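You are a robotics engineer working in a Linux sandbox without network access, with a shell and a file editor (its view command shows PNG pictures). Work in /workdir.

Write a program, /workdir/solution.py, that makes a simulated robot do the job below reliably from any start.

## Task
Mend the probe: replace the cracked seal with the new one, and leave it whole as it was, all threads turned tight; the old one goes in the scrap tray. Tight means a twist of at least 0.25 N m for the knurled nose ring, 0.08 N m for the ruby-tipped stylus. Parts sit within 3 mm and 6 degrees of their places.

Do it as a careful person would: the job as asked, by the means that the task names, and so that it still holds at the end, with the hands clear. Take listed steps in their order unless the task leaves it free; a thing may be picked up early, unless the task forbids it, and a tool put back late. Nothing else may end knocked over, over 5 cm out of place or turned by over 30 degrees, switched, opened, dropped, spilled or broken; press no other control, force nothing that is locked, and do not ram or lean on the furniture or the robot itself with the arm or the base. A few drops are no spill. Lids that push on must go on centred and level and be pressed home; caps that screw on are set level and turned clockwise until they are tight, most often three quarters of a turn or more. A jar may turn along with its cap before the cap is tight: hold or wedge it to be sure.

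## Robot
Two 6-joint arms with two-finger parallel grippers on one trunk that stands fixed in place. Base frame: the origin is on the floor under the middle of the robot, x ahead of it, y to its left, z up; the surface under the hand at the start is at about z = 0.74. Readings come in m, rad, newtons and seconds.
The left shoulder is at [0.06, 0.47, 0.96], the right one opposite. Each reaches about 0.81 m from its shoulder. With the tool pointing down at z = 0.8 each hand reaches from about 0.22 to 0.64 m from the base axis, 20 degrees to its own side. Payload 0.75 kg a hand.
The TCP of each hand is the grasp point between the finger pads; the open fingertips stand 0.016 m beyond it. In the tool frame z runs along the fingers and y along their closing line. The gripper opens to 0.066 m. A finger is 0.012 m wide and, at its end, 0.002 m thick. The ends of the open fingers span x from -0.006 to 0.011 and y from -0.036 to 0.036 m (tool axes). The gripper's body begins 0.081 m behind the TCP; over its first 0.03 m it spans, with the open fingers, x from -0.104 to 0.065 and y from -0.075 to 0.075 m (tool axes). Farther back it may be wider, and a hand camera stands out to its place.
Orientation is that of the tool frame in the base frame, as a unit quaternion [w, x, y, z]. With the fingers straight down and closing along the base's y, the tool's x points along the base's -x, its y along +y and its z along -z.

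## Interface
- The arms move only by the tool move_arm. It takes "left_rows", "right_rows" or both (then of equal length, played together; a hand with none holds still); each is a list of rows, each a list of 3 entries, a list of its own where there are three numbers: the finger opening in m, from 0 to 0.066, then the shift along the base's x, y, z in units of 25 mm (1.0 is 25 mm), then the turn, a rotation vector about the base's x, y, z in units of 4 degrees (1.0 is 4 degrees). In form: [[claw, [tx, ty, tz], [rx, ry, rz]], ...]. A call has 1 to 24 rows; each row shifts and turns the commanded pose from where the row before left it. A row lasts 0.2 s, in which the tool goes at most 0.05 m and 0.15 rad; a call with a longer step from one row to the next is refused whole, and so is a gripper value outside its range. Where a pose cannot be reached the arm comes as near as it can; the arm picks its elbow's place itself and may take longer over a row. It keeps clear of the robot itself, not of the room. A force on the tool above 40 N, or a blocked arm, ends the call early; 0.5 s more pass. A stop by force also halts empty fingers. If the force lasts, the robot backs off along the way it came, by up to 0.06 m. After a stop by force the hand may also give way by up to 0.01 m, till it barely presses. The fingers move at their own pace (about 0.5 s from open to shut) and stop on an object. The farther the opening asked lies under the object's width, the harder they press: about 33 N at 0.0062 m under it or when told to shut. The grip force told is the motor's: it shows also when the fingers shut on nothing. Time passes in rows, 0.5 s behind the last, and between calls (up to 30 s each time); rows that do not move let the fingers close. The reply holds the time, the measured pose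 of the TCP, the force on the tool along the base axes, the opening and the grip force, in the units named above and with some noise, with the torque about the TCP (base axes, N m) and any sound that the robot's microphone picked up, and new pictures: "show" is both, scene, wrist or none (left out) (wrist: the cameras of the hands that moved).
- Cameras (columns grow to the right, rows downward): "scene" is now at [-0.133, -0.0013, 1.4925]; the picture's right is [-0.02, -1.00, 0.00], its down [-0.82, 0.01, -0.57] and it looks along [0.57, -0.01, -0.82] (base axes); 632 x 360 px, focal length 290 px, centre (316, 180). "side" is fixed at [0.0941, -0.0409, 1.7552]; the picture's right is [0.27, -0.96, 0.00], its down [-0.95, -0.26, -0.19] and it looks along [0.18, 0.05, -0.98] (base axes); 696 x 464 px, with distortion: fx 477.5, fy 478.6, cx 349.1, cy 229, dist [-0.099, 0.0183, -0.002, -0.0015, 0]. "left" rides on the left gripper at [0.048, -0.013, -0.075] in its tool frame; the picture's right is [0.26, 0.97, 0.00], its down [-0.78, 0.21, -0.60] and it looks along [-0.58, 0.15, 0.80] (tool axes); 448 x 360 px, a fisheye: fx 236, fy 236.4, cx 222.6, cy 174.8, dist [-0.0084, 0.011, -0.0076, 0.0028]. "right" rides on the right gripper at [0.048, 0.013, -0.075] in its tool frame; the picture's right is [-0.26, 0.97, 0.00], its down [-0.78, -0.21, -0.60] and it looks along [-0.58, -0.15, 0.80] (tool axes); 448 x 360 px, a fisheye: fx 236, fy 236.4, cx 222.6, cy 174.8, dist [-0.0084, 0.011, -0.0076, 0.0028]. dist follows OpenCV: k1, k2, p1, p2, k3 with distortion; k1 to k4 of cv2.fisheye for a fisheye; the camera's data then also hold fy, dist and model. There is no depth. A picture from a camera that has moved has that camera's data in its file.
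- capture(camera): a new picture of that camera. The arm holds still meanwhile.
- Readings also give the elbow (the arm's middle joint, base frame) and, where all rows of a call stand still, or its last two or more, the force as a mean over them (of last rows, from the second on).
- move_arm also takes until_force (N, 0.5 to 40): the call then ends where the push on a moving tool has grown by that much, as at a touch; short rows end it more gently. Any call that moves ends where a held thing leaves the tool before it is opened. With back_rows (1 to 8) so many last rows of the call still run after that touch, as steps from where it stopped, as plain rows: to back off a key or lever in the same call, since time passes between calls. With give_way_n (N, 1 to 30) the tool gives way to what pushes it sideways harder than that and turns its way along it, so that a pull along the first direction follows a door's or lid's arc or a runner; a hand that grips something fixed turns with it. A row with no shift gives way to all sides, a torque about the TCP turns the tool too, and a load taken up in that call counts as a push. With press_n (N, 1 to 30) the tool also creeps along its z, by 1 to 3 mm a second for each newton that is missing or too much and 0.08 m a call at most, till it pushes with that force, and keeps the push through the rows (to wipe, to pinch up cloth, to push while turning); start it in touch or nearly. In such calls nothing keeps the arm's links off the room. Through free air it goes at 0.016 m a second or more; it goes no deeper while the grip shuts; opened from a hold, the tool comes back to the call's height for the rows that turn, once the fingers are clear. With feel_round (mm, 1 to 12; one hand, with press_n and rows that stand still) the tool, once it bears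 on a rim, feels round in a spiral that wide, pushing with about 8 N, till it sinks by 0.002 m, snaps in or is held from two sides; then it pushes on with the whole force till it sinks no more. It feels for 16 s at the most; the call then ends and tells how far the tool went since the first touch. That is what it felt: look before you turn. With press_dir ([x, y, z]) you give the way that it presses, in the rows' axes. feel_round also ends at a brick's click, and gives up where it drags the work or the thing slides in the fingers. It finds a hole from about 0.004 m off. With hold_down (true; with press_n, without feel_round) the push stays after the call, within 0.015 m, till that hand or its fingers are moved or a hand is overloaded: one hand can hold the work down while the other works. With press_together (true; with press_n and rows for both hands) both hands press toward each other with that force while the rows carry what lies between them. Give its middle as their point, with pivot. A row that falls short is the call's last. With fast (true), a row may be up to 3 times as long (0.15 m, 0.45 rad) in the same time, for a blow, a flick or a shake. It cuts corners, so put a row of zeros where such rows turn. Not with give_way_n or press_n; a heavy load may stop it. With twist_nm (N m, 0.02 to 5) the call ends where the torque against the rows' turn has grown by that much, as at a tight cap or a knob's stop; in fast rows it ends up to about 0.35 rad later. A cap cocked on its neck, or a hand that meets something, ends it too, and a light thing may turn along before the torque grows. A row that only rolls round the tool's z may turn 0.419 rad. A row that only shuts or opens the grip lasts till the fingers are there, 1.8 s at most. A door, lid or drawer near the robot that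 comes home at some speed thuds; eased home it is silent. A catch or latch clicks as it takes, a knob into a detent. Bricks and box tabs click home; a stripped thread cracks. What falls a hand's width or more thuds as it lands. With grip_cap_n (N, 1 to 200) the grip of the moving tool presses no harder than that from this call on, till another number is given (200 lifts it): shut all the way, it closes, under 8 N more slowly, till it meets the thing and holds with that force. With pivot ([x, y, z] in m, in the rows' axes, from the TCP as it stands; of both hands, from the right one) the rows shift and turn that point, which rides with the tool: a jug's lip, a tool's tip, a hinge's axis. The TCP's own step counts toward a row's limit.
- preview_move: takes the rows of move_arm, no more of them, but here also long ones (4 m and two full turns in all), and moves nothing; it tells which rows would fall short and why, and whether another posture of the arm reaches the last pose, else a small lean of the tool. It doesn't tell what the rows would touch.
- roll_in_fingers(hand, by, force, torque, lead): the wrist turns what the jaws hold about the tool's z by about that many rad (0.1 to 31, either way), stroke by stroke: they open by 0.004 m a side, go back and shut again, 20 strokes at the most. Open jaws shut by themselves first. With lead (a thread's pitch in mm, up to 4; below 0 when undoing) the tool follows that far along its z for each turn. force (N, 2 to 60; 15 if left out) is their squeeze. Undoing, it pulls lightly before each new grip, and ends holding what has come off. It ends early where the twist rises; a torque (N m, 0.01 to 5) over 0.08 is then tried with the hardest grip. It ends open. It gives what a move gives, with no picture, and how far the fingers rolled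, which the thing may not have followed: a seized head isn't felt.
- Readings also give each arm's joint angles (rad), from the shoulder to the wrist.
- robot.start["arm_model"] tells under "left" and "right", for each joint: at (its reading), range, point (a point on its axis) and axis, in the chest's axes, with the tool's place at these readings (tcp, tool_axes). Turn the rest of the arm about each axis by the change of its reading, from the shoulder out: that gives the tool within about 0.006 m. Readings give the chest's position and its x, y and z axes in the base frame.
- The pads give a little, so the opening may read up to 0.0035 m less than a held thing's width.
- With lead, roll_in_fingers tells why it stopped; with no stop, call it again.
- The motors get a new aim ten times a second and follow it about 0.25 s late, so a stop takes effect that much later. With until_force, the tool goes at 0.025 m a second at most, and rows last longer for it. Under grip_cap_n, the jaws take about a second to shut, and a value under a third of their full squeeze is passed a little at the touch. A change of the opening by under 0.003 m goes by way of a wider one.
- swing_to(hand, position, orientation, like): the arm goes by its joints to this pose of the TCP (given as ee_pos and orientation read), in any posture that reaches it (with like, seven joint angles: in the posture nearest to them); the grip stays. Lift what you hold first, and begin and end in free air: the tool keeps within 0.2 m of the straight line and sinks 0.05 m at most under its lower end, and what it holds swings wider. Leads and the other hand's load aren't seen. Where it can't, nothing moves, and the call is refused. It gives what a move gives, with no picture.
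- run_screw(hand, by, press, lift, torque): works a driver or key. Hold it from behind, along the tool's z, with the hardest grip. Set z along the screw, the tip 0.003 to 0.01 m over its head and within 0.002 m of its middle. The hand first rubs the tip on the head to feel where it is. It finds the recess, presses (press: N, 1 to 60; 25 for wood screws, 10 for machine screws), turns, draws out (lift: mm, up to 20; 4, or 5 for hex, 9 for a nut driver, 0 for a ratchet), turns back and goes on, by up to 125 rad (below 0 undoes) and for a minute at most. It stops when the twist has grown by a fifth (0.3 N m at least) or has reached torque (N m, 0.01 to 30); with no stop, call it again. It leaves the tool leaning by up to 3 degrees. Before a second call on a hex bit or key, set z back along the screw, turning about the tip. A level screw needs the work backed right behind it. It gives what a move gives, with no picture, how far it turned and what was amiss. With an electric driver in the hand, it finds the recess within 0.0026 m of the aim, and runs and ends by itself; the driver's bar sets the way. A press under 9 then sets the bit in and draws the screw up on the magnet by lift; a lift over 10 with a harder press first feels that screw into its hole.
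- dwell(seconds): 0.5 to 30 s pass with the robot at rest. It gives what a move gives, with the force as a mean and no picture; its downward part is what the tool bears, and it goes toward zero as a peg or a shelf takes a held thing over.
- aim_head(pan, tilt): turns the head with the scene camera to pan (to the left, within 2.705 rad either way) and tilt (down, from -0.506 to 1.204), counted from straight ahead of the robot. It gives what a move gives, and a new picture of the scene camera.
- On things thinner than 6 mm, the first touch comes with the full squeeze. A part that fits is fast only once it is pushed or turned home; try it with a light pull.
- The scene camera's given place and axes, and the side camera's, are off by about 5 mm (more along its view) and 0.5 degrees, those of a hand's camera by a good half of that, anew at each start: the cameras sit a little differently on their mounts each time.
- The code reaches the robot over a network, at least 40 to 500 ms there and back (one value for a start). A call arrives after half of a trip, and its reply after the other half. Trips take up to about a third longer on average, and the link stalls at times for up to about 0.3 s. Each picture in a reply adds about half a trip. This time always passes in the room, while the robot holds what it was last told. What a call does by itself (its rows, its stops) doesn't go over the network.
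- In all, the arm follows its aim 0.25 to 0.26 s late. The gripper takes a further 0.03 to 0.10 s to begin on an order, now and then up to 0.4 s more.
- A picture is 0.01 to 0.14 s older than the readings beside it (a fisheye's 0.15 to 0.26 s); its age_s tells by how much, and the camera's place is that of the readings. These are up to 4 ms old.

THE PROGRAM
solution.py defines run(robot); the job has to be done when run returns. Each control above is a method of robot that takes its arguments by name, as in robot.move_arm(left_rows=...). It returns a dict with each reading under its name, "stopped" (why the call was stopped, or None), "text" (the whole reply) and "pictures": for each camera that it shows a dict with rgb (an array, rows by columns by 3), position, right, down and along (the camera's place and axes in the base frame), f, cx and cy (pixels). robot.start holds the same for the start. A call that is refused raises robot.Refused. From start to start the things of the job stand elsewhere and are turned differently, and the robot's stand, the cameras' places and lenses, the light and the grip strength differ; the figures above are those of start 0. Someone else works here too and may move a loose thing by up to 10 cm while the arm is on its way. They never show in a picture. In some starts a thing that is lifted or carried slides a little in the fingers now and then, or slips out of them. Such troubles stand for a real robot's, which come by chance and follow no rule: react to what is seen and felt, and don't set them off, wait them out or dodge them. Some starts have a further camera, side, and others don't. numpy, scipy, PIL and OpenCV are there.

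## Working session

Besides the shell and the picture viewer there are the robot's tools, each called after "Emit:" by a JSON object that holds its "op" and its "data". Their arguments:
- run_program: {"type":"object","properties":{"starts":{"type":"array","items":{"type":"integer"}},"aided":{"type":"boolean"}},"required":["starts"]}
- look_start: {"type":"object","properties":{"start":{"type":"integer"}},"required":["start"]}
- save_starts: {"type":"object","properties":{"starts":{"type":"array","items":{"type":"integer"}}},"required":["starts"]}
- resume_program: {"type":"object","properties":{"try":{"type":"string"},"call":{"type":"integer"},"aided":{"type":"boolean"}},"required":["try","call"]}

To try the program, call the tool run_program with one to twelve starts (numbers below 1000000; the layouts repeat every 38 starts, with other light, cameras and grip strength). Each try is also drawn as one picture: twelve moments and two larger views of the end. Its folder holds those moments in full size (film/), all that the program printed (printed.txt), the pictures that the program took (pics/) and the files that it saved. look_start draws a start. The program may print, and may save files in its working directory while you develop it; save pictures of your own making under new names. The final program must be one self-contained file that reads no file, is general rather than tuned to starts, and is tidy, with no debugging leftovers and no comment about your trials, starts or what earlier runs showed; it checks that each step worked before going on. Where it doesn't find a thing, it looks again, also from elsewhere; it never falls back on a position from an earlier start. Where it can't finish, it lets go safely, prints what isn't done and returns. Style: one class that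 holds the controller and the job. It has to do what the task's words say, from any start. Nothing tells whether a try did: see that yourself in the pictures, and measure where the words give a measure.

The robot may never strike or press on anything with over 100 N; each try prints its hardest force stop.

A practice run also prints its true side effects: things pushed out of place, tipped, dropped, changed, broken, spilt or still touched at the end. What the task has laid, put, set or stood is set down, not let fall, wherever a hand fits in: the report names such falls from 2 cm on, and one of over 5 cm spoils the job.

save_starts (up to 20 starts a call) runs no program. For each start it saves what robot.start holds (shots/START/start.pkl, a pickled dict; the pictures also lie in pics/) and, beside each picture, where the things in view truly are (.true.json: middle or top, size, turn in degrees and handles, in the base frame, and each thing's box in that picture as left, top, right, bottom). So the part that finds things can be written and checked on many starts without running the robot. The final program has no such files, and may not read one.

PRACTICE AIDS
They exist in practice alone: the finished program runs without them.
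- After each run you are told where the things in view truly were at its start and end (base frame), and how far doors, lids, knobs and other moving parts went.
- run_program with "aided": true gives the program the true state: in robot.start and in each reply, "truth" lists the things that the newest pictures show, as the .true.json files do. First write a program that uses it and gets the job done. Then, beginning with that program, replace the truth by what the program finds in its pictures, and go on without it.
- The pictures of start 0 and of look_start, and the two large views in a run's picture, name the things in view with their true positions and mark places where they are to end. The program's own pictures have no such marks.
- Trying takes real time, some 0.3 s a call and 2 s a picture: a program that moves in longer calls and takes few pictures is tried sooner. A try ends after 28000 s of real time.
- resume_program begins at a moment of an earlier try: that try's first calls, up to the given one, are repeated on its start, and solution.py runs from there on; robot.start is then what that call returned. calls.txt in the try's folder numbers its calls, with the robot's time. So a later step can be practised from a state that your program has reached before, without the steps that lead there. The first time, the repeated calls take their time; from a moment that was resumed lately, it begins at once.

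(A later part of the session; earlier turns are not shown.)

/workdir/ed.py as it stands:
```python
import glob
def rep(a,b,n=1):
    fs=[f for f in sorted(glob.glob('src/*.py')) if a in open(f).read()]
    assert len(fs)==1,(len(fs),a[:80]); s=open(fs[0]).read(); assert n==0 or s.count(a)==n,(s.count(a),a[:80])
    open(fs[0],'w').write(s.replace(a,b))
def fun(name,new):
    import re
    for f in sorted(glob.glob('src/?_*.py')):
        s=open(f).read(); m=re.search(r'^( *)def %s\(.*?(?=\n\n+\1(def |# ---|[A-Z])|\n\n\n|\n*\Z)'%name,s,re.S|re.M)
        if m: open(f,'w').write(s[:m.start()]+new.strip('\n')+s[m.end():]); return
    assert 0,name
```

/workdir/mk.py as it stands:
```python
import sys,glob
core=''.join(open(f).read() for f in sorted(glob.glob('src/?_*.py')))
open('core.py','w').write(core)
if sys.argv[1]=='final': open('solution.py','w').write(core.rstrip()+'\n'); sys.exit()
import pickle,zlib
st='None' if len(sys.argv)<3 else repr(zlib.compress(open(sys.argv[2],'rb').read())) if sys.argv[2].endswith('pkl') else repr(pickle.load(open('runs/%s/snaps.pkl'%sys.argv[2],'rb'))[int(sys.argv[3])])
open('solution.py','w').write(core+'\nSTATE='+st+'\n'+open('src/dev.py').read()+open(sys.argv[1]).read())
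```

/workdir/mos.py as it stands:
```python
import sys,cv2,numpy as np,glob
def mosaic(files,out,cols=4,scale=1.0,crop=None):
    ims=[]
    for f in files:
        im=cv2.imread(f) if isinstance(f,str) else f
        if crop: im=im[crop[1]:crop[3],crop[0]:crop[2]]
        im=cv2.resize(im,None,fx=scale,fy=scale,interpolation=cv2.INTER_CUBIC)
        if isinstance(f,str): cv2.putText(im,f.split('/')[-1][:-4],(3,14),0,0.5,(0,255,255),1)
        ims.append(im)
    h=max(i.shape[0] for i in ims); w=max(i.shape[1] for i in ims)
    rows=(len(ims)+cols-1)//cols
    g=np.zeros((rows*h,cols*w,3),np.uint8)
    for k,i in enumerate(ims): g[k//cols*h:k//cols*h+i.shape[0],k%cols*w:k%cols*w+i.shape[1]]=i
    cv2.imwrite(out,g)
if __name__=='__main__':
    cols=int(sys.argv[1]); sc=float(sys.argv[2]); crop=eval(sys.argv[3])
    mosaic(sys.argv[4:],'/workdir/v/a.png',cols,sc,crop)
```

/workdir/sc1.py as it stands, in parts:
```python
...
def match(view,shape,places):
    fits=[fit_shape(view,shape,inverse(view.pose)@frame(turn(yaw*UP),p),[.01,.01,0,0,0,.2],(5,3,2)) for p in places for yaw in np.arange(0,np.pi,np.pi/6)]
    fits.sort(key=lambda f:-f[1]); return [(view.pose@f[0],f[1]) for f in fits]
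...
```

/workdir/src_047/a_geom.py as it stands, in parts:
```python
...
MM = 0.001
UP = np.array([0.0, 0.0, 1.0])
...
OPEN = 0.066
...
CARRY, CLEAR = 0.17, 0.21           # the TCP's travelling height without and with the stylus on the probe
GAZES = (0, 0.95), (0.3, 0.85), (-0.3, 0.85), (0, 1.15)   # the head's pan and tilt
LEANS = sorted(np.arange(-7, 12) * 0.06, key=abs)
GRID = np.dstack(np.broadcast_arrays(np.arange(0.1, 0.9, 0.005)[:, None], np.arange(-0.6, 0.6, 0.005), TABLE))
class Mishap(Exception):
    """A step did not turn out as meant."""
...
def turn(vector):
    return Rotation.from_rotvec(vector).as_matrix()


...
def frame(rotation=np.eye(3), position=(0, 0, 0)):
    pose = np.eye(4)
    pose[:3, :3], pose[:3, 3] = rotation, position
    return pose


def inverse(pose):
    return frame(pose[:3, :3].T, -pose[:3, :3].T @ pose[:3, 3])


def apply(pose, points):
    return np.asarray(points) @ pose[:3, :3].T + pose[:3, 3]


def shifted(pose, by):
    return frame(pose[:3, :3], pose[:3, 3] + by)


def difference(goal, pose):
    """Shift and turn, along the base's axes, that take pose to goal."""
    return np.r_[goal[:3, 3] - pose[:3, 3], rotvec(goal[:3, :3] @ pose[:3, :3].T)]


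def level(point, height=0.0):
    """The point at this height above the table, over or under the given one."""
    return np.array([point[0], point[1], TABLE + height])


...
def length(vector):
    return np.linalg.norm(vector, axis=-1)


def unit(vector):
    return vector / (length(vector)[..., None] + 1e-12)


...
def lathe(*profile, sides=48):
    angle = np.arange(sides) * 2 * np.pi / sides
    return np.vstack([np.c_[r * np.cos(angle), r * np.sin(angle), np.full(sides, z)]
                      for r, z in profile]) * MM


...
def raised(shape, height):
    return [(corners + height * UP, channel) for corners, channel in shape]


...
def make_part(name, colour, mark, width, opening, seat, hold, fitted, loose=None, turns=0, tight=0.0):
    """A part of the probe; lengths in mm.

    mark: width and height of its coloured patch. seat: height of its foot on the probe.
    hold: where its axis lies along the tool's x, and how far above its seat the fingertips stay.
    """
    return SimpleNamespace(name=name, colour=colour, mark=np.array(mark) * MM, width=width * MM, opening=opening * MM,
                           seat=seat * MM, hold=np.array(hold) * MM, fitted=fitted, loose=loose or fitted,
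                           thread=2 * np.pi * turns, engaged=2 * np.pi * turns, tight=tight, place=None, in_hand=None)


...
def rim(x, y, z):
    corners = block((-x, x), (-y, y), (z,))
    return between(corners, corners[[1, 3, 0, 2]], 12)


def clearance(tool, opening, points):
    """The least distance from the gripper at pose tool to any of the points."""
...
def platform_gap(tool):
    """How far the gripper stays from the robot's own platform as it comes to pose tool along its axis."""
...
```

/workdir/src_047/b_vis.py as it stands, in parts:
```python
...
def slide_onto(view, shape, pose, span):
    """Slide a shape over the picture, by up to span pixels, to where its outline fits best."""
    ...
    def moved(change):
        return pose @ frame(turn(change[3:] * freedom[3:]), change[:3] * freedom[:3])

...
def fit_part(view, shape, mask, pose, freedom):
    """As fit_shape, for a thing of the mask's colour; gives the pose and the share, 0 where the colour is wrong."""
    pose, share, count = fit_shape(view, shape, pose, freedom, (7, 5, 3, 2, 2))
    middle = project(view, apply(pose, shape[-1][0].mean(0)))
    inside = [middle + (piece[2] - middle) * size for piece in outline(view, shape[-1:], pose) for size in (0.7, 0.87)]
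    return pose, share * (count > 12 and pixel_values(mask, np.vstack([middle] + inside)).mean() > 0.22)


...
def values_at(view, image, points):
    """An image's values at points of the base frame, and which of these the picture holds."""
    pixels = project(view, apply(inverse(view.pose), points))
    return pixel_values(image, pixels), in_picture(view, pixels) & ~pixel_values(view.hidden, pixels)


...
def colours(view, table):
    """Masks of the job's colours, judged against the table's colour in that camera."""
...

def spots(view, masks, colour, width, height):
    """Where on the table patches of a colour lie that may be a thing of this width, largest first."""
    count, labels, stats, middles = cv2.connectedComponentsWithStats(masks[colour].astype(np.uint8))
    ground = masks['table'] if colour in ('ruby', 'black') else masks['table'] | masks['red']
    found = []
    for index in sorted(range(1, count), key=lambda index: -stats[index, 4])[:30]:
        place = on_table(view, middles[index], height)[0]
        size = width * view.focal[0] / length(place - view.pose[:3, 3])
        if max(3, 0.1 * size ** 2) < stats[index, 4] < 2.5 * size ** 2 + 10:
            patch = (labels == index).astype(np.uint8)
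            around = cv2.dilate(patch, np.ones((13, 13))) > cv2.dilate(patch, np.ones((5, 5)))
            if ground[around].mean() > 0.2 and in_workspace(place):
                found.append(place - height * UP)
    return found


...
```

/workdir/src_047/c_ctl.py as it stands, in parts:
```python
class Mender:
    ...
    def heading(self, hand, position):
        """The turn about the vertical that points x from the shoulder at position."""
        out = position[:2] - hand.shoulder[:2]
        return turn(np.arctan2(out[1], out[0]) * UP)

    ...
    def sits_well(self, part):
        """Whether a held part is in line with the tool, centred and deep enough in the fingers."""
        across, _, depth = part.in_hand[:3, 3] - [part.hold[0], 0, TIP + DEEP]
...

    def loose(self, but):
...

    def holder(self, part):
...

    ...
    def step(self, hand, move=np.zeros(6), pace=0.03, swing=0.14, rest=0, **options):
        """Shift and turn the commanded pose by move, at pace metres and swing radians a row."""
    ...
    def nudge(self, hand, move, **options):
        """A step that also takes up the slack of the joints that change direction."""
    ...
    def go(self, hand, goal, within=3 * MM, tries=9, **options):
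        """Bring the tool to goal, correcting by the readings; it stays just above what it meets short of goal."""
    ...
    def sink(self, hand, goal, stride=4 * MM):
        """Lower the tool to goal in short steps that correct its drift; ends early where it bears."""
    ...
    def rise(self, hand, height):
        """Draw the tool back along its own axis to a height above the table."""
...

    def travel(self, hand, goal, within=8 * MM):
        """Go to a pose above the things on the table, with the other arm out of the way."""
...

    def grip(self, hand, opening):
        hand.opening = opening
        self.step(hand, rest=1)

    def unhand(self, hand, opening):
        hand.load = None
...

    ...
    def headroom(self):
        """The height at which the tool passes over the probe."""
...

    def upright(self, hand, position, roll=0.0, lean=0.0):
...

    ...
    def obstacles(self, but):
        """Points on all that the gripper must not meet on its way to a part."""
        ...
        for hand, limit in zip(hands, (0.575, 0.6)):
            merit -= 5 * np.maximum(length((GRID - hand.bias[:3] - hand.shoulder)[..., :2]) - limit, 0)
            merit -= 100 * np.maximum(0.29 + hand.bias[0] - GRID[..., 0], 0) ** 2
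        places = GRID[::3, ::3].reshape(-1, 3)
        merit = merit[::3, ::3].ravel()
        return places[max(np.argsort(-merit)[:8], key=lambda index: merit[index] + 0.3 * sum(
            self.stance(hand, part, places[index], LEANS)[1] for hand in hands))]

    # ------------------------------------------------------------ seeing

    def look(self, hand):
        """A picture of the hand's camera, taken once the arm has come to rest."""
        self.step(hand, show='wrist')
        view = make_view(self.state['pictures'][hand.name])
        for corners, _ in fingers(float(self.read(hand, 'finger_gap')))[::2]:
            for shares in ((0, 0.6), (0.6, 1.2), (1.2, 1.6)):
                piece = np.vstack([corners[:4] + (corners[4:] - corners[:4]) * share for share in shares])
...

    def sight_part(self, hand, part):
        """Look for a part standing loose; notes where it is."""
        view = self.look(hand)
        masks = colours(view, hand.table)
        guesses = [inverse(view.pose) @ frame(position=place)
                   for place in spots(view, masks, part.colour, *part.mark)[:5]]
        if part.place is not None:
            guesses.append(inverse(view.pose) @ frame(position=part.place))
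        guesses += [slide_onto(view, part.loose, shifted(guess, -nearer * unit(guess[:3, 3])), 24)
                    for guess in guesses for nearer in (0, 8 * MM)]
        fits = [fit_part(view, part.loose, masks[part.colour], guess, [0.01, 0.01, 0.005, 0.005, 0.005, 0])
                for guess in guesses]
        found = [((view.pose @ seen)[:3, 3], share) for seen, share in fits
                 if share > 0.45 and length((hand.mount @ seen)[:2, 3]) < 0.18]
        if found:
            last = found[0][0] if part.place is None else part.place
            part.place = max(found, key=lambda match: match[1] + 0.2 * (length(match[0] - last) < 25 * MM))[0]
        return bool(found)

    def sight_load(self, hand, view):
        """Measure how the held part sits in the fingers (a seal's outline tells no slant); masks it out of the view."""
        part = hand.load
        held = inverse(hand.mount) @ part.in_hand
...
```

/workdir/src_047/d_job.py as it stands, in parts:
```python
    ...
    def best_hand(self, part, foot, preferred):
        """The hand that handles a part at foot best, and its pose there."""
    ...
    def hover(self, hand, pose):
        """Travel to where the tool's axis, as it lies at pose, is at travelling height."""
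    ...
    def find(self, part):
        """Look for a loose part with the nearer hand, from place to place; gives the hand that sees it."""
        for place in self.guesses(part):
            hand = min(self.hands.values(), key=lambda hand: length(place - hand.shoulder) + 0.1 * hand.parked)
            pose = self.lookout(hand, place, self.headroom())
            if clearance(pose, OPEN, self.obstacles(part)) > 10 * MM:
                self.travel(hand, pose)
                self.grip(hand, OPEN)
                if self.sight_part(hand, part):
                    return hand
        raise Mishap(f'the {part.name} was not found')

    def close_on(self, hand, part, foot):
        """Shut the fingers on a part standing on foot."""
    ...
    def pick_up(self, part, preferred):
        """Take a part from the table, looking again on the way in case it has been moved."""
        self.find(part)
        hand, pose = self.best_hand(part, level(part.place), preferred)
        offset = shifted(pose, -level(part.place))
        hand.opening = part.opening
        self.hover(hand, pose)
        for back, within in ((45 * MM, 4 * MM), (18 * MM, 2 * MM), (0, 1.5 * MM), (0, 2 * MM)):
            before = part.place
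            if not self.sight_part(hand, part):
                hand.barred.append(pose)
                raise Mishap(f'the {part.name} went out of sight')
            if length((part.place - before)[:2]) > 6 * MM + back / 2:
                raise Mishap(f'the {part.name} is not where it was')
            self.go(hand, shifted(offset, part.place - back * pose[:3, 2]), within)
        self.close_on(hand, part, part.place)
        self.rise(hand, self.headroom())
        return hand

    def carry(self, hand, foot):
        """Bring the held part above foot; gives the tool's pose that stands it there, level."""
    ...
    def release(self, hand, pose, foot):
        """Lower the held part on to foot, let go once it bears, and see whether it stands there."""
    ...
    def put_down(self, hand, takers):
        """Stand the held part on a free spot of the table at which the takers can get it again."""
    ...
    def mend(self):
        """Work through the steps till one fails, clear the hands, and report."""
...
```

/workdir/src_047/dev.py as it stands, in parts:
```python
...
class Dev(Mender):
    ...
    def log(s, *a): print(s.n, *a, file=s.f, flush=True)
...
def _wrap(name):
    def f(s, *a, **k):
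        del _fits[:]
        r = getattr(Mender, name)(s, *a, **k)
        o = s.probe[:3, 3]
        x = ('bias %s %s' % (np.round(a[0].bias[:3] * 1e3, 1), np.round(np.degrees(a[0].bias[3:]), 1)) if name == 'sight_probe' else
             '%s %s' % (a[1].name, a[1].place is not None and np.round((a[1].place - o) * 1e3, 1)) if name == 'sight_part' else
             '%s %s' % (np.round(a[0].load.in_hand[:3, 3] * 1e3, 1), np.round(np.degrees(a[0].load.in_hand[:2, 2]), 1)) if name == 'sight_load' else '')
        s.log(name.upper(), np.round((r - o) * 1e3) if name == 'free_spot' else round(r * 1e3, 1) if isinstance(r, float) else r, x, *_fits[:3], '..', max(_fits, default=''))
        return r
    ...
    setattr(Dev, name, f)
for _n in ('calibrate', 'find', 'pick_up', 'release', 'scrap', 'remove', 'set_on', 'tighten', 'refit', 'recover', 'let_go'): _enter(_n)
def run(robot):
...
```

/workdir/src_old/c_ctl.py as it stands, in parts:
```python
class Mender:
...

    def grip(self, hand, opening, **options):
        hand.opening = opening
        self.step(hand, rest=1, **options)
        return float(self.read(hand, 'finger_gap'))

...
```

```bash
cd /workdir && cat > t3.py <<'E'
from ed import *
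rep('''LEANS = sorted''','''TIPPING = -0.7, 0.94                # the tool's lean before and after it gives the ring a quarter turn
LEANS = sorted''')
rep('''tight=tight, place=None, in_hand=None)''','''tight=tight,
                           place=None, in_hand=None, upturned=False)''')
rep('''def spots(view''','''def shows_hole(view, foot):
    """Whether the table shows through the hole of the ring at foot, as it does when the ring lies upside down."""
    hue = np.log((view.rgb[..., 0] + 4) / (view.rgb[..., 2] + 4))
    hole, around = (np.median(values_at(view, hue, foot + lathe((radius, -3.5)))[0]) for radius in (1.5, 10))
    return hole - around > 0.22


def spots(view''')
fun('sight_part','''
    def sight_part(self, hand, part, shape=None):
        """Look for a part standing loose; notes where it is."""
        view, shape = self.look(hand), shape or part.loose
        masks = colours(view, hand.table)
        guesses = [inverse(view.pose) @ frame(position=place)
                   for place in spots(view, masks, part.colour, *part.mark)[:5]]
        if part.place is not None:
            guesses.append(inverse(view.pose) @ frame(position=part.place))
        guesses += [slide_onto(view, shape, shifted(guess, -nearer * unit(guess[:3, 3])), 24)
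                    for guess in guesses for nearer in (0, 8 * MM)]
        fits = [fit_part(view, shape, masks[part.colour], guess, [0.01, 0.01, 0.005, 0.005, 0.005, 0.1 * (shape is not part.loose)])
                for guess in guesses]
        found = [((view.pose @ seen)[:3, 3], share) for seen, share in fits
                 if share > 0.45 and length((hand.mount @ seen)[:2, 3]) < 0.18]
        if found:
            last = found[0][0] if part.place is None else part.place
            part.place = max(found, key=lambda match: match[1] + 0.2 * (length(match[0] - last) < 25 * MM))[0]
            part.upturned = part is self.ring and shows_hole(view, part.place)
        return bool(found)
''')
rep('''    # ------------------------------------------------------------ seeing''','''    def turning_spot(self, hand):
        """A bare place, and a roll of the wrist, at which a hand can lean far to both sides."""
        points = self.obstacles(hand.load)
        places = GRID[::5, ::5][cv2.erode(self.bare, np.ones((21, 21)), borderValue=0)[::5, ::5] > 0]

        def merit(choice):
            place, roll = choice
            poses = [self.upright(hand, place + 20 * MM * UP, roll, lean) for lean in (0, *TIPPING)]
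            room = min(min(clearance(pose, OPEN, points), platform_gap(pose), 0.05) for pose in poses)
            return room - abs(length(place - level(hand.shoulder)) - 0.45) ** 2 * 2 - 0.03 * abs(place[1])

        return max(((place, roll) for place in places for roll in (-2, -1.6, -1.2, 1.2, 1.6, 2)), key=merit)

    # ------------------------------------------------------------ seeing''')
fun('pick_up','''
    def seize(self, hand, part, pose, shape=None):
        """Go down to pose and grip a part on the table, looking again on the way in case it has been moved."""
        offset = shifted(pose, -level(part.place))
        for back, within in ((45 * MM, 4 * MM), (18 * MM, 2 * MM), (0, 1.5 * MM), (0, 2 * MM)):
            before = part.place
            if not self.sight_part(hand, part, shape):
                hand.barred.append(pose)
                raise Mishap(f'the {part.name} went out of sight')
            if length((part.place - before)[:2]) > 6 * MM + back / 2:
                raise Mishap(f'the {part.name} is not where it was')
            self.go(hand, shifted(offset, part.place - back * pose[:3, 2]), within)
        self.close_on(hand, part, part.place)

    def pick_up(self, part, preferred):
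        """Take a part from the table; gives the hand that holds it."""
        self.find(part)
        hand, pose = self.best_hand(part, level(part.place), preferred)
        hand.opening = part.opening
        self.hover(hand, pose)
        self.seize(hand, part, pose)
        self.rise(hand, self.headroom())
        return hand
''')
fun('fetch','''
    def turn_over(self, hand):
        """Stand the held ring the other way up, by two quarter turns with a rest on its side between them."""
        part = hand.load
        foot, roll = self.turning_spot(hand)
        self.release(hand, self.carry(hand, foot), foot)

        def pinch(height, lean):
            return self.upright(hand, level(part.place, height), roll, lean) @ frame(position=(-3 * MM, 0, -8 * MM))

        before, after = TIPPING
        quarter = self.heading(hand, foot) @ turn(roll * UP) @ turn([0, np.pi / 2, 0])
        on_side = [(apply(frame(quarter, part.width / 2 * UP), part.loose[0][0] - 13 * MM * UP), part.colour)]
        hand.opening = OPEN
        self.travel(hand, pinch(CARRY, before))
        for shape, taken, left in ((None, 11 * MM, part.width / 2), (on_side, part.width / 2, 13 * MM)):
            self.go(hand, pinch(80 * MM, before), 5 * MM)
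            self.seize(hand, part, pinch(taken, before), shape)
            for lean in TIPPING:
                self.go(hand, pinch(60 * MM, lean), 5 * MM)
            self.sink(hand, pinch(left - 10 * MM, after))
            self.unhand(hand, OPEN)
            self.go(hand, pinch(80 * MM, after), 8 * MM)

    def fetch(self, part, taker):
        """Get a part into a hand, by way of the table where need be; for the probe, in a fresh and straight grip."""
        for _ in range(5):
            held = self.holder(part)
            hand = held or self.pick_up(part, taker)
            if hand is not taker or not (part is self.old_seal or (self.sits_well(part) and not held)):
                self.put_down(hand, [taker] if hand is taker else [taker, hand])
            elif part.upturned:
                self.turn_over(hand)
            else:
                return
        raise Mishap(f'the {part.name} did not get into the {taker.name} hand')
''')
rep("'recover', 'let_go'): _enter","'recover', 'let_go', 'turn_over', 'seize'): _enter")
rep("""'%s %s' % (a[1].name, a[1].place""","""'%s%s %s' % (a[1].name, ' UPTURNED' * bool(a[1].upturned), a[1].place""")
E
python3 t3.py && cat > j4.py <<'E'
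def experiment(m):
    for p in m.parts: p.upturned = getattr(p, 'upturned', False)
    if not m.holder(m.ring): m.fetch(m.ring, m.worker)
    m.turn_over(m.worker)
    m.mend()
E
grep -n ">> set_on nose" runs/046_start118[169]/log.txt runs/046_start119[146]/log.txt; python3 mk.py j4.py 046_start1186 $(grep -m1 ">> set_on nose" runs/046_start1186/log.txt | cut -d' ' -f1)
```

```text
runs/046_start1181/log.txt:311:267 >> set_on nose ring
runs/046_start1186/log.txt:253:214 >> set_on nose ring
runs/046_start1189/log.txt:287:241 >> set_on nose ring
runs/046_start1191/log.txt:361:305 >> set_on nose ring
runs/046_start1194/log.txt:260:222 >> set_on nose ring
runs/046_start1196/log.txt:325:274 >> set_on nose ring
```

Emit:
{"op": "resume_program", "data": {"try": "046_start1186", "call": 214, "aided": true}}

```text
start 1186: the program ran to its end; ended at 1225 s after 497 calls; force stops 0; side effects: none; picture: runs/056_start1186/film.png
truly, at the start (base frame, m): new seal middle [0.296, 0.02, 0.745], turned -169.0 degrees; knurled nose ring middle [0.41, -0.05, 0.837], turned -90.0 degrees; ruby-tipped stylus middle [0.41, -0.05, 0.876], turned -90.0 degrees; scrap top [0.327, -0.256, 0.744], turned -70.0 degrees; scrap tray middle [0.327, -0.256, 0.754], turned -70.0 degrees; leaflet middle [0.625, 0.019, 0.873], turned -82.0 degrees
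truly, at the end (base frame, m): new seal middle [0.41, -0.05, 0.839], turned -178.0 degrees; knurled nose ring middle [0.51, -0.335, 0.752], turned -31.0 degrees; ruby-tipped stylus middle [0.461, -0.159, 0.765], turned -157.0 degrees; cracked seal middle [0.328, -0.254, 0.749], turned -122.0 degrees; scrap top [0.327, -0.256, 0.744], turned -70.0 degrees; scrap tray middle [0.327, -0.256, 0.754], turned -70.0 degrees
352 Mishap: the nose ring went out of sight.
415 Mishap: the nose ring is not where it was.
473 Mishap: the nose ring went out of sight.
488 Mishap: the nose ring slipped.
523 Mishap: the nose ring does not go on.
597 Mishap: the nose ring went out of sight.
631 Mishap: the nose ring does not go on.
708 Mishap: the nose ring went out of sight.
Not done: screw the nose ring tight; screw the stylus tight.
```

```bash
cd /workdir && r=$(ls runs | tail -1); echo $r; ./l $r 225 275 135
```

```text
056_start1186
225 r p[117.1 -346.8 66.5] [-0.1 -0.2] q0.04 63.0 F[-1 0 -5] T0.03 
226 PART nose ring [115.8 -346.7 1.] 0.79/91 0.80/91 0.80/91 .. 0.80/91
227 r p[119.3 -345.6 166.1] [0.1 0.1] q0.04 65.9 F[0 0 -4] T-0.1 
228 r p[120.2 -347. 170.6] [-0.1 -0.5] q-1.54 65.9 F[-1 -1 -3] T-0.1 
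229 r p[111.7 -336.6 182.3] [7.2 -36.] q-1.04 65.9 F[-9 -5 1] T0.09 
230 r p[116.4 -342.3 176.3] [6.6 -36.4] q-1.04 65.9 F[-10 -5 0] T-0.14 
231 r p[112.7 -339.3 81.8] [6.6 -36.3] q-0.89 65.9 F[1 0 2] T0.01 
231 >> seize right nose ring
232 PART nose ring UPTURNED [113.3 -337.1 -3.2] 0.97/77 0.06/35 0.25/16 .. 0.97/77
233 r p[105.8 -302.2 43.9] [6.3 -36.9] q-0.83 65.9 F[-8 -7 3] T0.18 
234 PART nose ring [114.9 -337.3 -3.9] 0.94/94 0.00/19 0.94/94 .. 0.94/94
235 r p[112. -318.7 26.9] [6.1 -36.1] q-0.81 65.9 F[2 1 3] T-0.03 
236 PART nose ring [114.8 -338.1 -3.5] 0.86/114 0.89/9 0.86/114 .. 0.89/9
237 r p[113.3 -329.9 12.6] [6.7 -36.2] q-0.78 65.9 F[1 2 5] T-0.05 
238 PART nose ring [115. -338.9 -3.5] 0.87/134 1.00/9 0.88/134 .. 1.00/9
239 r p[111.9 -330.4 11.9] [6.6 -36.4] q-0.78 47.9 F[3 4 5] T-0.13 <knu[112 -339 12] y-129 t0>
240 r p[119.3 -330.3 66.] [7.5 -35.9] q-0.87 47.9 F[7 4 -7] T0.02 <knu[119 -338 64] y-128 t1>
241 r p[113.5 -333.2 62.8] [6.6 -36.3] q-0.87 47.9 F[9 4 -6] T0.12 <knu[113 -341 61] y-128 t1>
242 r p[111.1 -344.5 70.] [-10. 45.1] q-2.38 47.9 F[-10 2 2] T-0.06 <knu[114 -328 72] y-172 t99>
243 r p[114.1 -344.1 63.4] [-9.5 45.2] q-2.38 47.9 F[-11 1 3] T0.19 <knu[117 -328 65] y-173 t99>
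244 r p[115.9 -343.9 59.] [-9.1 45.2] q-2.38 47.9 F[-5 0 2] T0.21 <knu[119 -328 61] y-174 t99>
245 r p[113.3 -343.5 51.9] [-9.6 45.4] q-2.38 47.9 F[-10 1 2] T-0.11 <knu[116 -327 54] y-174 t99>
246 r p[114. -343.4 46.4] [-9.4 45.5] q-2.39 47.9 F[-2 0 1] T0.07 <knu[117 -327 48] y-174 t99>
247 r p[115.8 -343. 42.3] [-9.1 45.5] q-2.40 47.9 F[-10 1 2] T0.08 <knu[119 -327 44] y-174 t99>
248 r p[115.1 -343.3 35.6] [-9.1 45.5] q-2.40 47.9 F[-11 2 4] T0.06 <knu[118 -327 37] y-174 t99>
249 r p[115.6 -343.2 32.2] [-9.2 45.5] q-2.41 47.9 F[-10 2 4] T0.02 <knu[119 -327 34] y-174 t99>
250 r p[115.7 -343.3 27.8] [-9.2 45.4] q-2.42 47.9 F[-8 1 4] T0.07 <knu[119 -327 30] y-174 t99>
251 r p[115.5 -343.4 23.5] [-9.3 45.5] q-2.42 47.9 F[-9 1 3] T0.04 <knu[119 -327 25] y-174 t99>
252 r p[118. -343.3 22.9] [-8.6 45.5] q-2.43 47.9 F[-2 0 5] T0.03 <knu[122 -327 25] y-175 t99>
253 r p[118.2 -343.2 22.8] [-8.6 45.5] q-2.43 47.9 F[-9 1 6] T-0.1 
254 r p[117.9 -343.5 20.4] [-8.6 45.4] q-2.43 65.9 F[-6 1 4] T-0.01 <knu[112 -325 24] y-164 t90>
255 r p[118.2 -343.4 86.2] [-8.8 45.4] q-2.33 65.9 F[10 -1 -5] T-0.1 <knu[109 -326 25] y-164 t90>
256 r p[112. -330.3 93.] [6.1 -36.3] q-0.93 65.9 F[-9 -6 3] T0.08 
257 r p[115.2 -331.8 87.1] [7.6 -36.4] q-0.89 65.9 F[2 1 3] T-0.04 
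257 >> seize right nose ring
258 PART nose ring [108.2 -323.2 0.6] 0.49/73 0.67/9 0.04/26 .. 0.70/10
259 r p[101.5 -287.4 66.6] [7.3 -36.5] q-0.84 65.9 F[-9 -6 3] T0.18 
260 PART nose ring [108.2 -317.7 -0.6] 0.27/83 0.67/9 0.48/81 .. 0.70/10
261 r p[104.2 -302. 40.9] [7.3 -36.1] q-0.80 65.9 F[-1 0 2] T0.03 
262 r p[103.9 -300.8 40.2] [6.6 -36.5] q-0.82 65.9 F[-9 -6 3] T-0.01 
263 PART nose ring [108.7 -321.9 -5.3] 0.14/105 0.08/13 0.55/106 .. 0.80/10
264 r p[105.2 -313.1 22.5] [7.5 -36.] q-0.78 65.9 F[2 0 3] T-0.02 
265 r p[107.5 -313.3 22.7] [7.3 -36.3] q-0.78 65.9 F[-8 -4 3] T-0.08 
266 PART nose ring [109.5 -322.8 -6.2] 0.13/129 0.62/8 0.47/123 .. 0.69/122
267 r p[108.7 -316.4 21.9] [6.9 -36.2] q-0.80 65.9 F[-8 -4 3] T-0.08 
268 r p[109.3 -316.3 22.1] [7. -36.1] q-0.80 48.2 F[-6 -2 4] T-0.06 <knu[110 -326 24] y-164 t90>
269 r p[109.9 -315. 62.1] [8.3 -36.] q-0.85 48.2 F[10 6 -7] T0.01 <knu[110 -325 63] y-163 t90>
270 r p[107.5 -328. 69.5] [-11.3 44.8] q-2.38 48.2 F[-10 2 2] T-0.05 <knu[111 -315 70] y125 t167>
271 r p[109. -326.6 64.2] [-11.1 45.2] q-2.38 48.2 F[-6 1 1] T0.16 <knu[112 -313 64] y125 t167>
272 r p[108.7 -326.9 57.1] [-11.2 45.1] q-2.38 48.2 F[-10 1 4] T0.22 <knu[112 -313 57] y124 t168>
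273 r p[110.9 -327.3 52.8] [-10.9 45.] q-2.38 48.2 F[-10 0 3] T0. <knu[114 -314 53] y124 t168>
274 r p[112.9 -327.3 50.2] [-10.4 44.9] q-2.40 48.2 F[0 1 1] T0.12 <knu[116 -314 50] y124 t167>
275 r p[109.8 -326.7 42.5] [-10.9 45.2] q-2.40 48.2 F[3 1 2] T-0.04 <knu[113 -313 43] y124 t167>
```

```bash
cd /workdir && r=056_start1186; ./l $r 276 492 135 | awk '/PART nose|MISHAP|turn_over/{print; next} /knu/{match($0,/<knu[^>]*>/); s=substr($0,RSTART,RLENGTH); match(s,/t[0-9]+>/); t=substr(s,RSTART+1)+0; if (t-l>6||l-t>6) print $1,s; l=t}' | sed 's/nose ring //; s/\] .* \.\./]/' | cut -c1-60 | paste - - ; python3 vw.py $r "[232,258,266,351,352,414,415,472,473]" 4 0.6
```

```text
276 <knu[112 -313 38] y124 t167>	290 PART UPTURNED [122.2 -321.8 -3.6] 0.65/48
292 PART UPTURNED [117.3 -324.2 9.3] 0.60/55	294 PART UPTURNED [119.8 -318.4 5.8] 0.64/90
297 PART UPTURNED [119.9 -318.1 5.5] 0.68/113	300 PART UPTURNED [119.7 -318.3 5.7] 0.62/133
301 <knu[117 -311 12] y123 t180>	302 >> turn_over right
312 PART UPTURNED [116.4 -347. 5.3] 0.72/93	319 PART UPTURNED [113.1 -337. 5.7] 0.99/80
321 PART UPTURNED [115. -337.3 1.4] 0.98/90	324 PART UPTURNED [114.6 -338. 2.5] 0.90/10
331 PART UPTURNED [114.6 -338.7 2.8] 0.89/9	335 <knu[114 -318 75] y-147 t82>
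348 <knu[103 -286 12] y137 t180>	352 MISHAP the went out of sight
357 PART UPTURNED [106. -294.2 5.] 0.76/51	359 PART UPTURNED [106.2 -293.3 4.4] 0.90/52
361 PART UPTURNED [105.4 -292.4 5.4] 0.69/94	365 PART UPTURNED [105.6 -292.2 5.5] 0.74/114
368 PART UPTURNED [105.2 -292.1 5.8] 0.63/133	372 >> turn_over right
382 PART UPTURNED [115.6 -345.8 5.2] 0.77/93	387 PART UPTURNED [112.3 -336.2 5.7] 1.00/4
389 PART UPTURNED [113.9 -336.4 1.1] 0.99/90	391 PART UPTURNED [113.9 -337. 2.2] 0.91/115
396 PART UPTURNED [113.9 -337.6 2.3] 1.00/9	399 <knu[113 -322 75] y-152 t81>
411 <knu[105 -284 12] y152 t180>	415 PART UPTURNED [102.2 -277. -5.6] 0.78/9
415 MISHAP the is not where it was	420 PART UPTURNED [110.6 -293.5 -7.5] 0.76/49
422 PART UPTURNED [109.2 -294.3 -6.9] 0.67/51	424 PART UPTURNED [107.7 -290.4 5.1] 0.68/99
427 PART UPTURNED [107.7 -290.5 5.4] 0.74/114	430 PART UPTURNED [107.4 -290.3 5.9] 0.66/135
432 >> turn_over right	443 PART UPTURNED [117.4 -345.7 4.7] 0.65/93
448 PART UPTURNED [113.8 -336.1 6.] 0.91/80	450 PART UPTURNED [115.5 -336.2 1.3] 0.97/91
452 PART UPTURNED [115.2 -336.7 2.4] 0.88/116	455 PART UPTURNED [115.2 -337.1 2.7] 0.89/9
458 <knu[117 -321 75] y-158 t82>	469 <knu[110 -277 12] y149 t180>
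473 MISHAP the went out of sight	478 PART UPTURNED [115.9 -285. -5.7] 0.75/48
480 PART UPTURNED [115. -286.4 -8.1] 0.74/50	482 PART UPTURNED [112.7 -282.7 5.7] 0.75/101
484 PART UPTURNED [113. -282.5 5.1] 0.73/114	486 PART [112.6 -282.2 5.7] 0.67/134
488 	488 MISHAP the slipped
492 PART UPTURNED [108.6 -292.7 -7.1] 0.62/8	
```

View /workdir/v/a.png

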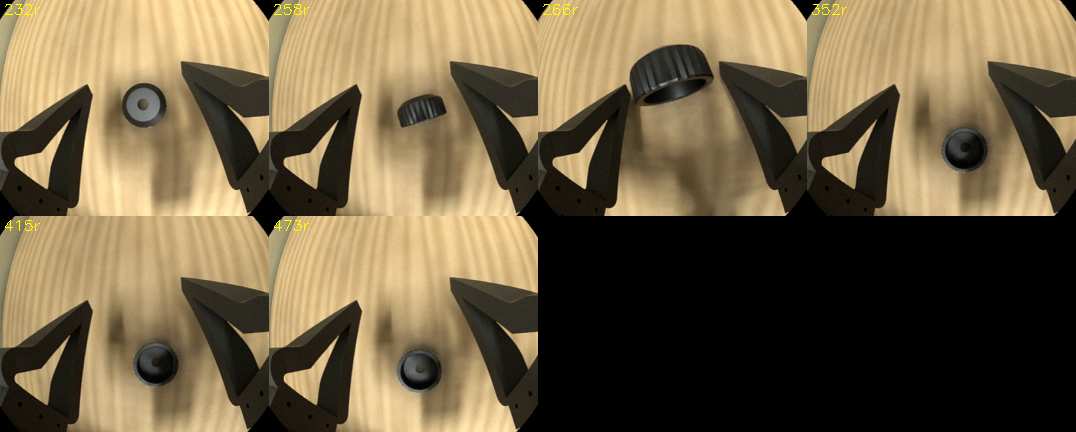

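```bash
cd /workdir && cat > t4.py <<'E'
from ed import *
rep('''TIPPING = -0.7, 0.94                # the tool's lean before and after it gives the ring a quarter turn''','''TIPPING = -0.7, 0.94                # the tool's lean before and after it turns the ring on to its side''')
rep('upturned=False','hole=0.0')
fun('shows_hole','''
def hole_tint(view, foot):
    """How much of the table's hue shows through the hole of the ring at foot; it shows when the ring is upside down."""
    hue = np.log((view.rgb[..., 0] + 4) / (view.rgb[..., 2] + 4))
    hole, around = (np.median(values_at(view, hue, foot + lathe((radius, -3.5)))[0]) for radius in (1.5, 10))
    return hole - around
''')
fun('sight_part','''
    def sight_part(self, hand, part):
        """Look for a part standing loose; notes where it is."""
        view = self.look(hand)
        masks = colours(view, hand.table)
        guesses = [inverse(view.pose) @ frame(position=place)
                   for place in spots(view, masks, part.colour, *part.mark)[:5]]
        if part.place is not None:
            guesses.append(inverse(view.pose) @ frame(position=part.place))
        guesses += [slide_onto(view, part.loose, shifted(guess, -nearer * unit(guess[:3, 3])), 24)
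                    for guess in guesses for nearer in (0, 8 * MM)]
        fits = [fit_part(view, part.loose, masks[part.colour], guess, [0.01, 0.01, 0.005, 0.005, 0.005, 0])
                for guess in guesses]
        found = [((view.pose @ seen)[:3, 3], share) for seen, share in fits
                 if share > 0.45 and length((hand.mount @ seen)[:2, 3]) < 0.18]
        if found:
            last = found[0][0] if part.place is None else part.place
            part.place = max(found, key=lambda match: match[1] + 0.2 * (length(match[0] - last) < 25 * MM))[0]
            if part is self.ring:
                part.hole = (part.hole + hole_tint(view, part.place)) / 2
        return bool(found)
''')
rep("def seize(self, hand, part, pose, shape=None):","def seize(self, hand, part, pose):")
rep("self.sight_part(hand, part, shape)","self.sight_part(hand, part)")
rep("elif part.upturned:","elif part.hole > 0.18:")
fun('turn_over','''
    def turn_over(self, hand):
        """Right the upturned ring: take it from one side, lean over to the other, and draw it over its rim."""
        part = hand.load
        foot, roll = self.turning_spot(hand)
        self.release(hand, self.carry(hand, foot), foot)

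        def pinch(height, lean):
            return self.upright(hand, level(part.place, height), roll, lean) @ frame(position=(-3 * MM, 0, -8 * MM))

        hand.opening = OPEN
        self.travel(hand, pinch(CARRY, TIPPING[0]))
        self.go(hand, pinch(80 * MM, TIPPING[0]), 5 * MM)
        self.seize(hand, part, pinch(11 * MM, TIPPING[0]))
        for lean in TIPPING:
            self.go(hand, pinch(55 * MM, lean), 5 * MM)
        self.sink(hand, pinch(14 * MM, TIPPING[1]))
        hand.load, start = None, self.pose(hand)
        self.step(hand, rest=2, grip_cap_n=5)
        for back, down in ((10, 1), (19, 3), (27, 7)):
            goal = shifted(start, -(back * unit(start[:3, 2] * [1, 1, 0]) + down * UP) * MM)
            self.nudge(hand, difference(goal, self.pose(hand)))
        self.grip(hand, OPEN, grip_cap_n=200)
        self.go(hand, pinch(80 * MM, TIPPING[1]), 8 * MM)
        self.go(hand, pinch(CARRY, 0), 8 * MM)
''')
rep('''    def grip(self, hand, opening):
        hand.opening = opening
        self.step(hand, rest=1)''','''    def grip(self, hand, opening, **options):
        hand.opening = opening
        self.step(hand, rest=1, **options)''')
rep("""' UPTURNED' * bool(a[1].upturned)""","""' h%.2f' % a[1].hole * bool(a[1].hole)""")
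E
python3 t4.py && cat > j5.py <<'E'
def experiment(m):
    for p in m.parts: p.hole = getattr(p, 'hole', 0.0)
    m.mend()
E
cat > ev <<'E'
#!/bin/bash
./l $1 $2 $3 135 | awk '/MISHAP|turn_over|set_on nose/{print; next} /PART nose/{h=$1" "$5; next} /knu/{match($0,/<knu[^>]*>/); s=substr($0,RSTART,RLENGTH); match(s,/t[0-9]+>/); t=substr(s,RSTART+1)+0; if (h) print h; h=""; if (t-l>6||l-t>6) print $1,s; l=t}' | sed 's/nose ring //' | tr '\n' ';'; echo
E
chmod +x ev; python3 mk.py j5.py 056_start1186 288
```

```text
(no output)
```

Emit:
{"op": "resume_program", "data": {"try": "056_start1186", "call": 288, "aided": true}}

```text
start 1186: the program ran to its end; ended at 722 s after 152 calls; force stops 0; side effects: none; picture: runs/057_start1186/film.png
truly, at the start (base frame, m): new seal middle [0.296, 0.02, 0.745], turned -169.0 degrees; knurled nose ring middle [0.41, -0.05, 0.837], turned -90.0 degrees; ruby-tipped stylus middle [0.41, -0.05, 0.876], turned -90.0 degrees; scrap top [0.327, -0.256, 0.744], turned -70.0 degrees; scrap tray middle [0.327, -0.256, 0.754], turned -70.0 degrees; leaflet middle [0.625, 0.019, 0.873], turned -82.0 degrees
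truly, at the end (base frame, m): new seal middle [0.41, -0.05, 0.839], turned 177.0 degrees; knurled nose ring middle [0.534, -0.391, 0.765], turned -166.0 degrees; ruby-tipped stylus middle [0.461, -0.159, 0.765], turned -157.0 degrees; cracked seal middle [0.328, -0.254, 0.749], turned -122.0 degrees; scrap top [0.327, -0.256, 0.744], turned -70.0 degrees; scrap tray middle [0.327, -0.256, 0.754], turned -70.0 degrees
366 Mishap: the nose ring went out of sight.
371 Mishap: the nose ring went out of sight.
384 Mishap: the nose ring went out of sight.
391 Mishap: the nose ring went out of sight.
398 Mishap: the nose ring went out of sight.
405 Mishap: the nose ring went out of sight.
414 Mishap: the nose ring went out of sight.
438 Mishap: the nose ring went out of sight.
Not done: screw the nose ring tight; screw the stylus tight.
```

```bash
cd /workdir && r=$(ls runs | tail -1); echo $r; ./ev $r 288 420; n=$(grep -m1 "grip_cap_n': 5" runs/$r/log.txt | cut -d' ' -f1); ./l $r $((n-2)) $((n+6)) 135
```

```text
057_start1186
289 <knu[116 -313 12] y142 t180>;298 h0.43;301 >> turn_over right;326 h0.39;329 <knu[116 -320 71] y-155 t82>;366 MISHAP the went out of sight;371 MISHAP the went out of sight;384 MISHAP the went out of sight;391 MISHAP the went out of sight;398 MISHAP the went out of sight;405 MISHAP the went out of sight;414 MISHAP the went out of sight;
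338 r p[115.4 -342.1 23.] [-9. 45.4] q-2.43 48.2 F[-11 2 4] T0.04 <knu[118 -321 26] y-156 t81>
339 r p[116.6 -341.7 22.7] [-9.2 45.6] q-2.43 48.2 F[-12 0 7] T-0.13 <knu[119 -321 26] y-155 t81>
340 r {cap: 5} p[116.8 -340.8 22.2] [-9.2 45.5] q-2.43 49.0/7N F[-9 1 5] T-0.08 <knu[119 -320 25] y-158 t83>
341 r p[119.9 -349.7 22.2] [-9.2 45.5] q-2.43 49.0/8N F[-11 3 6] T0. <knu[122 -329 25] y-159 t84>
342 r p[122.2 -361.5 22.2] [-8.7 45.6] q-2.43 49.0/7N F[-12 2 4] T-0.08 <knu[125 -341 25] y-160 t84>
343 r p[123.1 -362. 19.8] [-9.4 46.] q-2.43 49.0/7N F[-9 4 8] T-0.11 <knu[125 -341 24] y-166 t90>
344 r {cap: 200} p[121.4 -369.6 14.9] [-9.6 45.7] q-2.43 65.9 F[-11 2 4] T0.03 <knu[124 -341 25] y-166 t90>
345 r p[118.6 -342.9 86.] [-8.9 45.2] q-2.32 65.9 F[11 -2 -6] T-0.03 
346 r p[111.7 -333.5 169.9] [-1.7 -0.5] q-1.55 65.9 F[0 0 -5] T0.15 
```

```bash
cd /workdir && cat > t5.py <<'E'
from ed import *
rep('''TIPPING = -0.7, 0.94                # the tool's lean before and after it turns the ring on to its side''','''TIPPING = -0.63, 0.85               # the tool's lean before and after it gives the ring a quarter turn''')
fun('sight_part','''
    def sight_part(self, hand, part, shape=None):
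        """Look for a part standing loose, or lying as shape; notes where it is."""
        view, freedom = self.look(hand), [0.01, 0.01, 0.005, 0.005, 0.005, 0.15 if shape else 0]
        masks, shape = colours(view, hand.table), shape or part.loose
        guesses = [inverse(view.pose) @ frame(position=place)
                   for place in spots(view, masks, part.colour, *part.mark)[:5]]
        if part.place is not None:
            guesses.append(inverse(view.pose) @ frame(position=part.place))
        guesses += [slide_onto(view, shape, shifted(guess, -nearer * unit(guess[:3, 3])), 24)
                    for guess in guesses for nearer in (0, 8 * MM)]
        fits = [fit_part(view, shape, masks[part.colour], guess, freedom) for guess in guesses]
        found = [((view.pose @ seen)[:3, 3], share) for seen, share in fits
                 if share > 0.45 and length((hand.mount @ seen)[:2, 3]) < 0.18]
        if found:
            last = found[0][0] if part.place is None else part.place
            part.place = max(found, key=lambda match: match[1] + 0.2 * (length(match[0] - last) < 25 * MM))[0]
            if part is self.ring:
                part.hole = (part.hole + hole_tint(view, part.place)) / 2
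        return bool(found)
''')
rep("def seize(self, hand, part, pose):","def seize(self, hand, part, pose, shape=None):")
rep("""            if not self.sight_part(hand, part):
                hand.barred""","""            if not self.sight_part(hand, part, shape):
                hand.barred""")
fun('turn_over','''
    def turn_over(self, hand):
        """Right the upturned ring by two quarter turns; after each it settles on the table in a light grip."""
        part = hand.load
        foot, roll = self.turning_spot(hand)
        self.release(hand, self.carry(hand, foot), foot)

        def pinch(height, lean):
            return self.upright(hand, level(part.place, height), roll, lean) @ frame(position=(-3 * MM, 0, -8 * MM))

        before, after = TIPPING
        quarter = frame(self.heading(hand, foot) @ turn(roll * UP) @ turn([0, np.pi / 2, 0]), part.width / 2 * UP)
        on_side = [(apply(quarter, corners), channel) for corners, channel in raised(part.loose, -13 * MM)]
        hand.opening = OPEN
        self.travel(hand, pinch(CARRY, before))
        for shape, taken, left in ((None, 11 * MM, part.width / 2), (on_side, part.width / 2, 13 * MM)):
            self.go(hand, pinch(80 * MM, before), 5 * MM)
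            self.seize(hand, part, pinch(taken, before), shape)
            for lean in TIPPING:
                self.go(hand, pinch(55 * MM, lean), 5 * MM)
            self.sink(hand, pinch(left - 15 * MM, after))
            hand.load = None
            self.step(hand, np.r_[-4 * MM * UP, 0, 0, 0], rest=4, grip_cap_n=4)
            self.grip(hand, OPEN, grip_cap_n=200)
            self.go(hand, pinch(80 * MM, after), 8 * MM)
        self.go(hand, pinch(CARRY, 0), 8 * MM)
''')
E
python3 t5.py; python3 mk.py j5.py 056_start1186 288
```

```text
(no output)
```

Emit:
{"op": "resume_program", "data": {"try": "056_start1186", "call": 288, "aided": true}}

```text
start 1186: the program ran to its end; ended at 1124 s after 401 calls; force stops 0; side effects: none; picture: runs/058_start1186/film.png
truly, at the start (base frame, m): new seal middle [0.296, 0.02, 0.745], turned -169.0 degrees; knurled nose ring middle [0.41, -0.05, 0.837], turned -90.0 degrees; ruby-tipped stylus middle [0.41, -0.05, 0.876], turned -90.0 degrees; scrap top [0.327, -0.256, 0.744], turned -70.0 degrees; scrap tray middle [0.327, -0.256, 0.754], turned -70.0 degrees; leaflet middle [0.625, 0.019, 0.873], turned -82.0 degrees
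truly, at the end (base frame, m): new seal middle [0.41, -0.05, 0.839], turned 177.0 degrees; knurled nose ring middle [0.41, -0.05, 0.837], turned 73.0 degrees; ruby-tipped stylus middle [0.41, -0.05, 0.876], turned 10.0 degrees; cracked seal middle [0.328, -0.254, 0.749], turned -122.0 degrees; scrap top [0.327, -0.256, 0.744], turned -70.0 degrees; scrap tray middle [0.327, -0.256, 0.754], turned -70.0 degrees
334 Mishap: the right arm did not get to its place.
352 Mishap: the nose ring slipped.
397 Mishap: the right arm did not get to its place.
444 Mishap: the right arm did not get to its place.
The probe is mended.
```

```bash
cd /workdir && r=$(ls runs | tail -1); echo $r; ./ev $r 288 420; for n in $(grep -m2 "grip_cap_n': 4" runs/$r/log.txt | cut -d' ' -f1); do ./l $r $((n-1)) $((n+1)) 135; done; ./l $r 340 360 | grep PART
```

```text
058_start1186
289 <knu[116 -313 12] y142 t180>;298 h0.50;301 >> turn_over right;334 MISHAP the right arm did not get to its place;350 h0.52;352 MISHAP the slipped;364 h0.54;367 >> turn_over right;397 MISHAP the right arm did not get to its place;388 h0.38;411 h0.53;413 >> turn_over right;
496 r p[116.7 -350.5 30.] [5. -43.] q2.42 47.5 F[-9 -4 7] T0.06 <knu[116 -360 24] y-177 t90>
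497 r {cap: 4} p[117.7 -350.3 27.] [5. -43.] q2.42 47.5/5N F[-7 -3 8] T-0.08 <knu[117 -360 24] y-176 t90>
498 r {cap: 200} p[117. -350.5 23.2] [4.8 -43.] q2.42 65.9 F[-6 -2 4] T0. <knu[115 -360 25] y-176 t90>
524 r p[112.7 -372.5 18.7] [2.4 -43.1] q2.44 47.9 F[-11 -4 8] T0.04 
525 r {cap: 4} p[114.2 -372.2 14.9] [3. -43.1] q2.45 49.0/6N F[-3 -1 6] T-0.04 <knu[113 -376 12] y-110 t0>
526 r {cap: 200} p[116.3 -371.8 15.4] [3.2 -43.1] q2.45 65.9 F[-4 -1 7] T0.07 
340 PART nose ring h0.37 [114.2 -348.8 4.4] 0.86/51 0.17/12 0.31/48 .. 0.86/51
342 PART nose ring h0.36 [113.7 -348.3 5.5] 0.62/50 0.43/14 0.96/53 .. 1.00/53
345 PART nose ring h0.42 [113.8 -347.5 5.] 0.58/91 0.59/91 0.58/91 .. 0.69/93
347 PART nose ring h0.49 [113.7 -347.4 5.8] 0.68/115 0.21/29 0.66/115 .. 0.70/115
350 PART nose ring h0.52 [113.2 -347.3 6.1] 0.23/128 0.12/32 0.64/133 .. 0.71/134
356 PART nose ring h0.44 [117.4 -355.1 4.5] 0.84/51 0.08/12 0.80/51 .. 0.87/52
358 PART nose ring h0.40 [117.2 -355.6 6.] 0.74/50 0.50/14 0.85/52 .. 0.91/53
360 PART nose ring h0.47 [117. -354. 5.6] 0.54/90 0.58/91 0.53/90 .. 0.71/94
```

```bash
cd /workdir && r=058_start1186; ./l $r 320 334 120 | cut -c1-100; ./l $r 351 352 140
```

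```text
320 r p[105. -363.1 14.1] [-4.3 33.2] q0.84 65.9 F[2 -1 2] T0.02 
321 r p[107. -364.7 11.1] [-4.2 33.4] q0.84 65.9 F[-8 1 4] T0.06 
322 r p[107.5 -365.5 11.4] [-4.1 33.5] q0.84 65.9 F[-9 1 4] T-0.06 
323 r p[107.5 -365.5 11.6] [-4.2 33.6] q0.84 65.9 F[-8 2 3] T-0.02 
324 r p[108.4 -365.5 12.6] [-4.1 33.6] q0.84 65.9 F[-8 2 3] T-0.05 
325 PART nose ring h0.37 [106.3 -351.6 -14.7] 0.08/72 0.45/129 1.00/119 .. 1.00/119
326 r p[110.4 -366.3 9.1] [-3. 33.8] q0.83 65.9 F[4 -4 12] T0.16 
327 r p[110.5 -366. 9.4] [-2.9 33.6] q0.82 65.9 F[5 -7 10] T0.13 
328 r p[110.5 -364.8 9.9] [-2.9 33.2] q0.82 65.9 F[-3 -8 8] T0.18 
329 r p[115.6 -343.3 13.1] [-3. 32.9] q0.82 65.9 F[-9 2 3] T0.06 
330 r p[114.4 -347.1 9.8] [-3.1 33.9] q0.82 65.5 F[1 4 6] T-0.04 
331 r p[112. -351.3 9.1] [-3.5 34.] q0.83 65.5 F[-4 6 7] T-0.11 
332 r p[112.1 -351.7 8.8] [-3.5 34.] q0.83 65.5 F[9 6 9] T-0.12 
333 r p[112. -351.9 9.4] [-3.6 33.9] q0.83 65.9 F[-3 8 6] T-0.38 
334 r p[112.3 -352.2 9.5] [-3.3 33.7] q0.83 65.9 F[5 9 8] T-0.43 
334 MISHAP the right arm did not get to its place
334 >> recover
351 r p[115.6 -347.5 24.9] [0.1 0.1] q0.04 47.2 F[-6 -1 3] T-0.04 <knu[112 -340 12] y139 t180>
352 r p[122.2 -346.5 168.8] [0.2 -0.1] q0.03 0.0/24N F[1 0 1] T0.01 the held thing left the tool; RESET <knu[115 -346 12] y137 t180>
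352 MISHAP the nose ring slipped
352 >> recover
```

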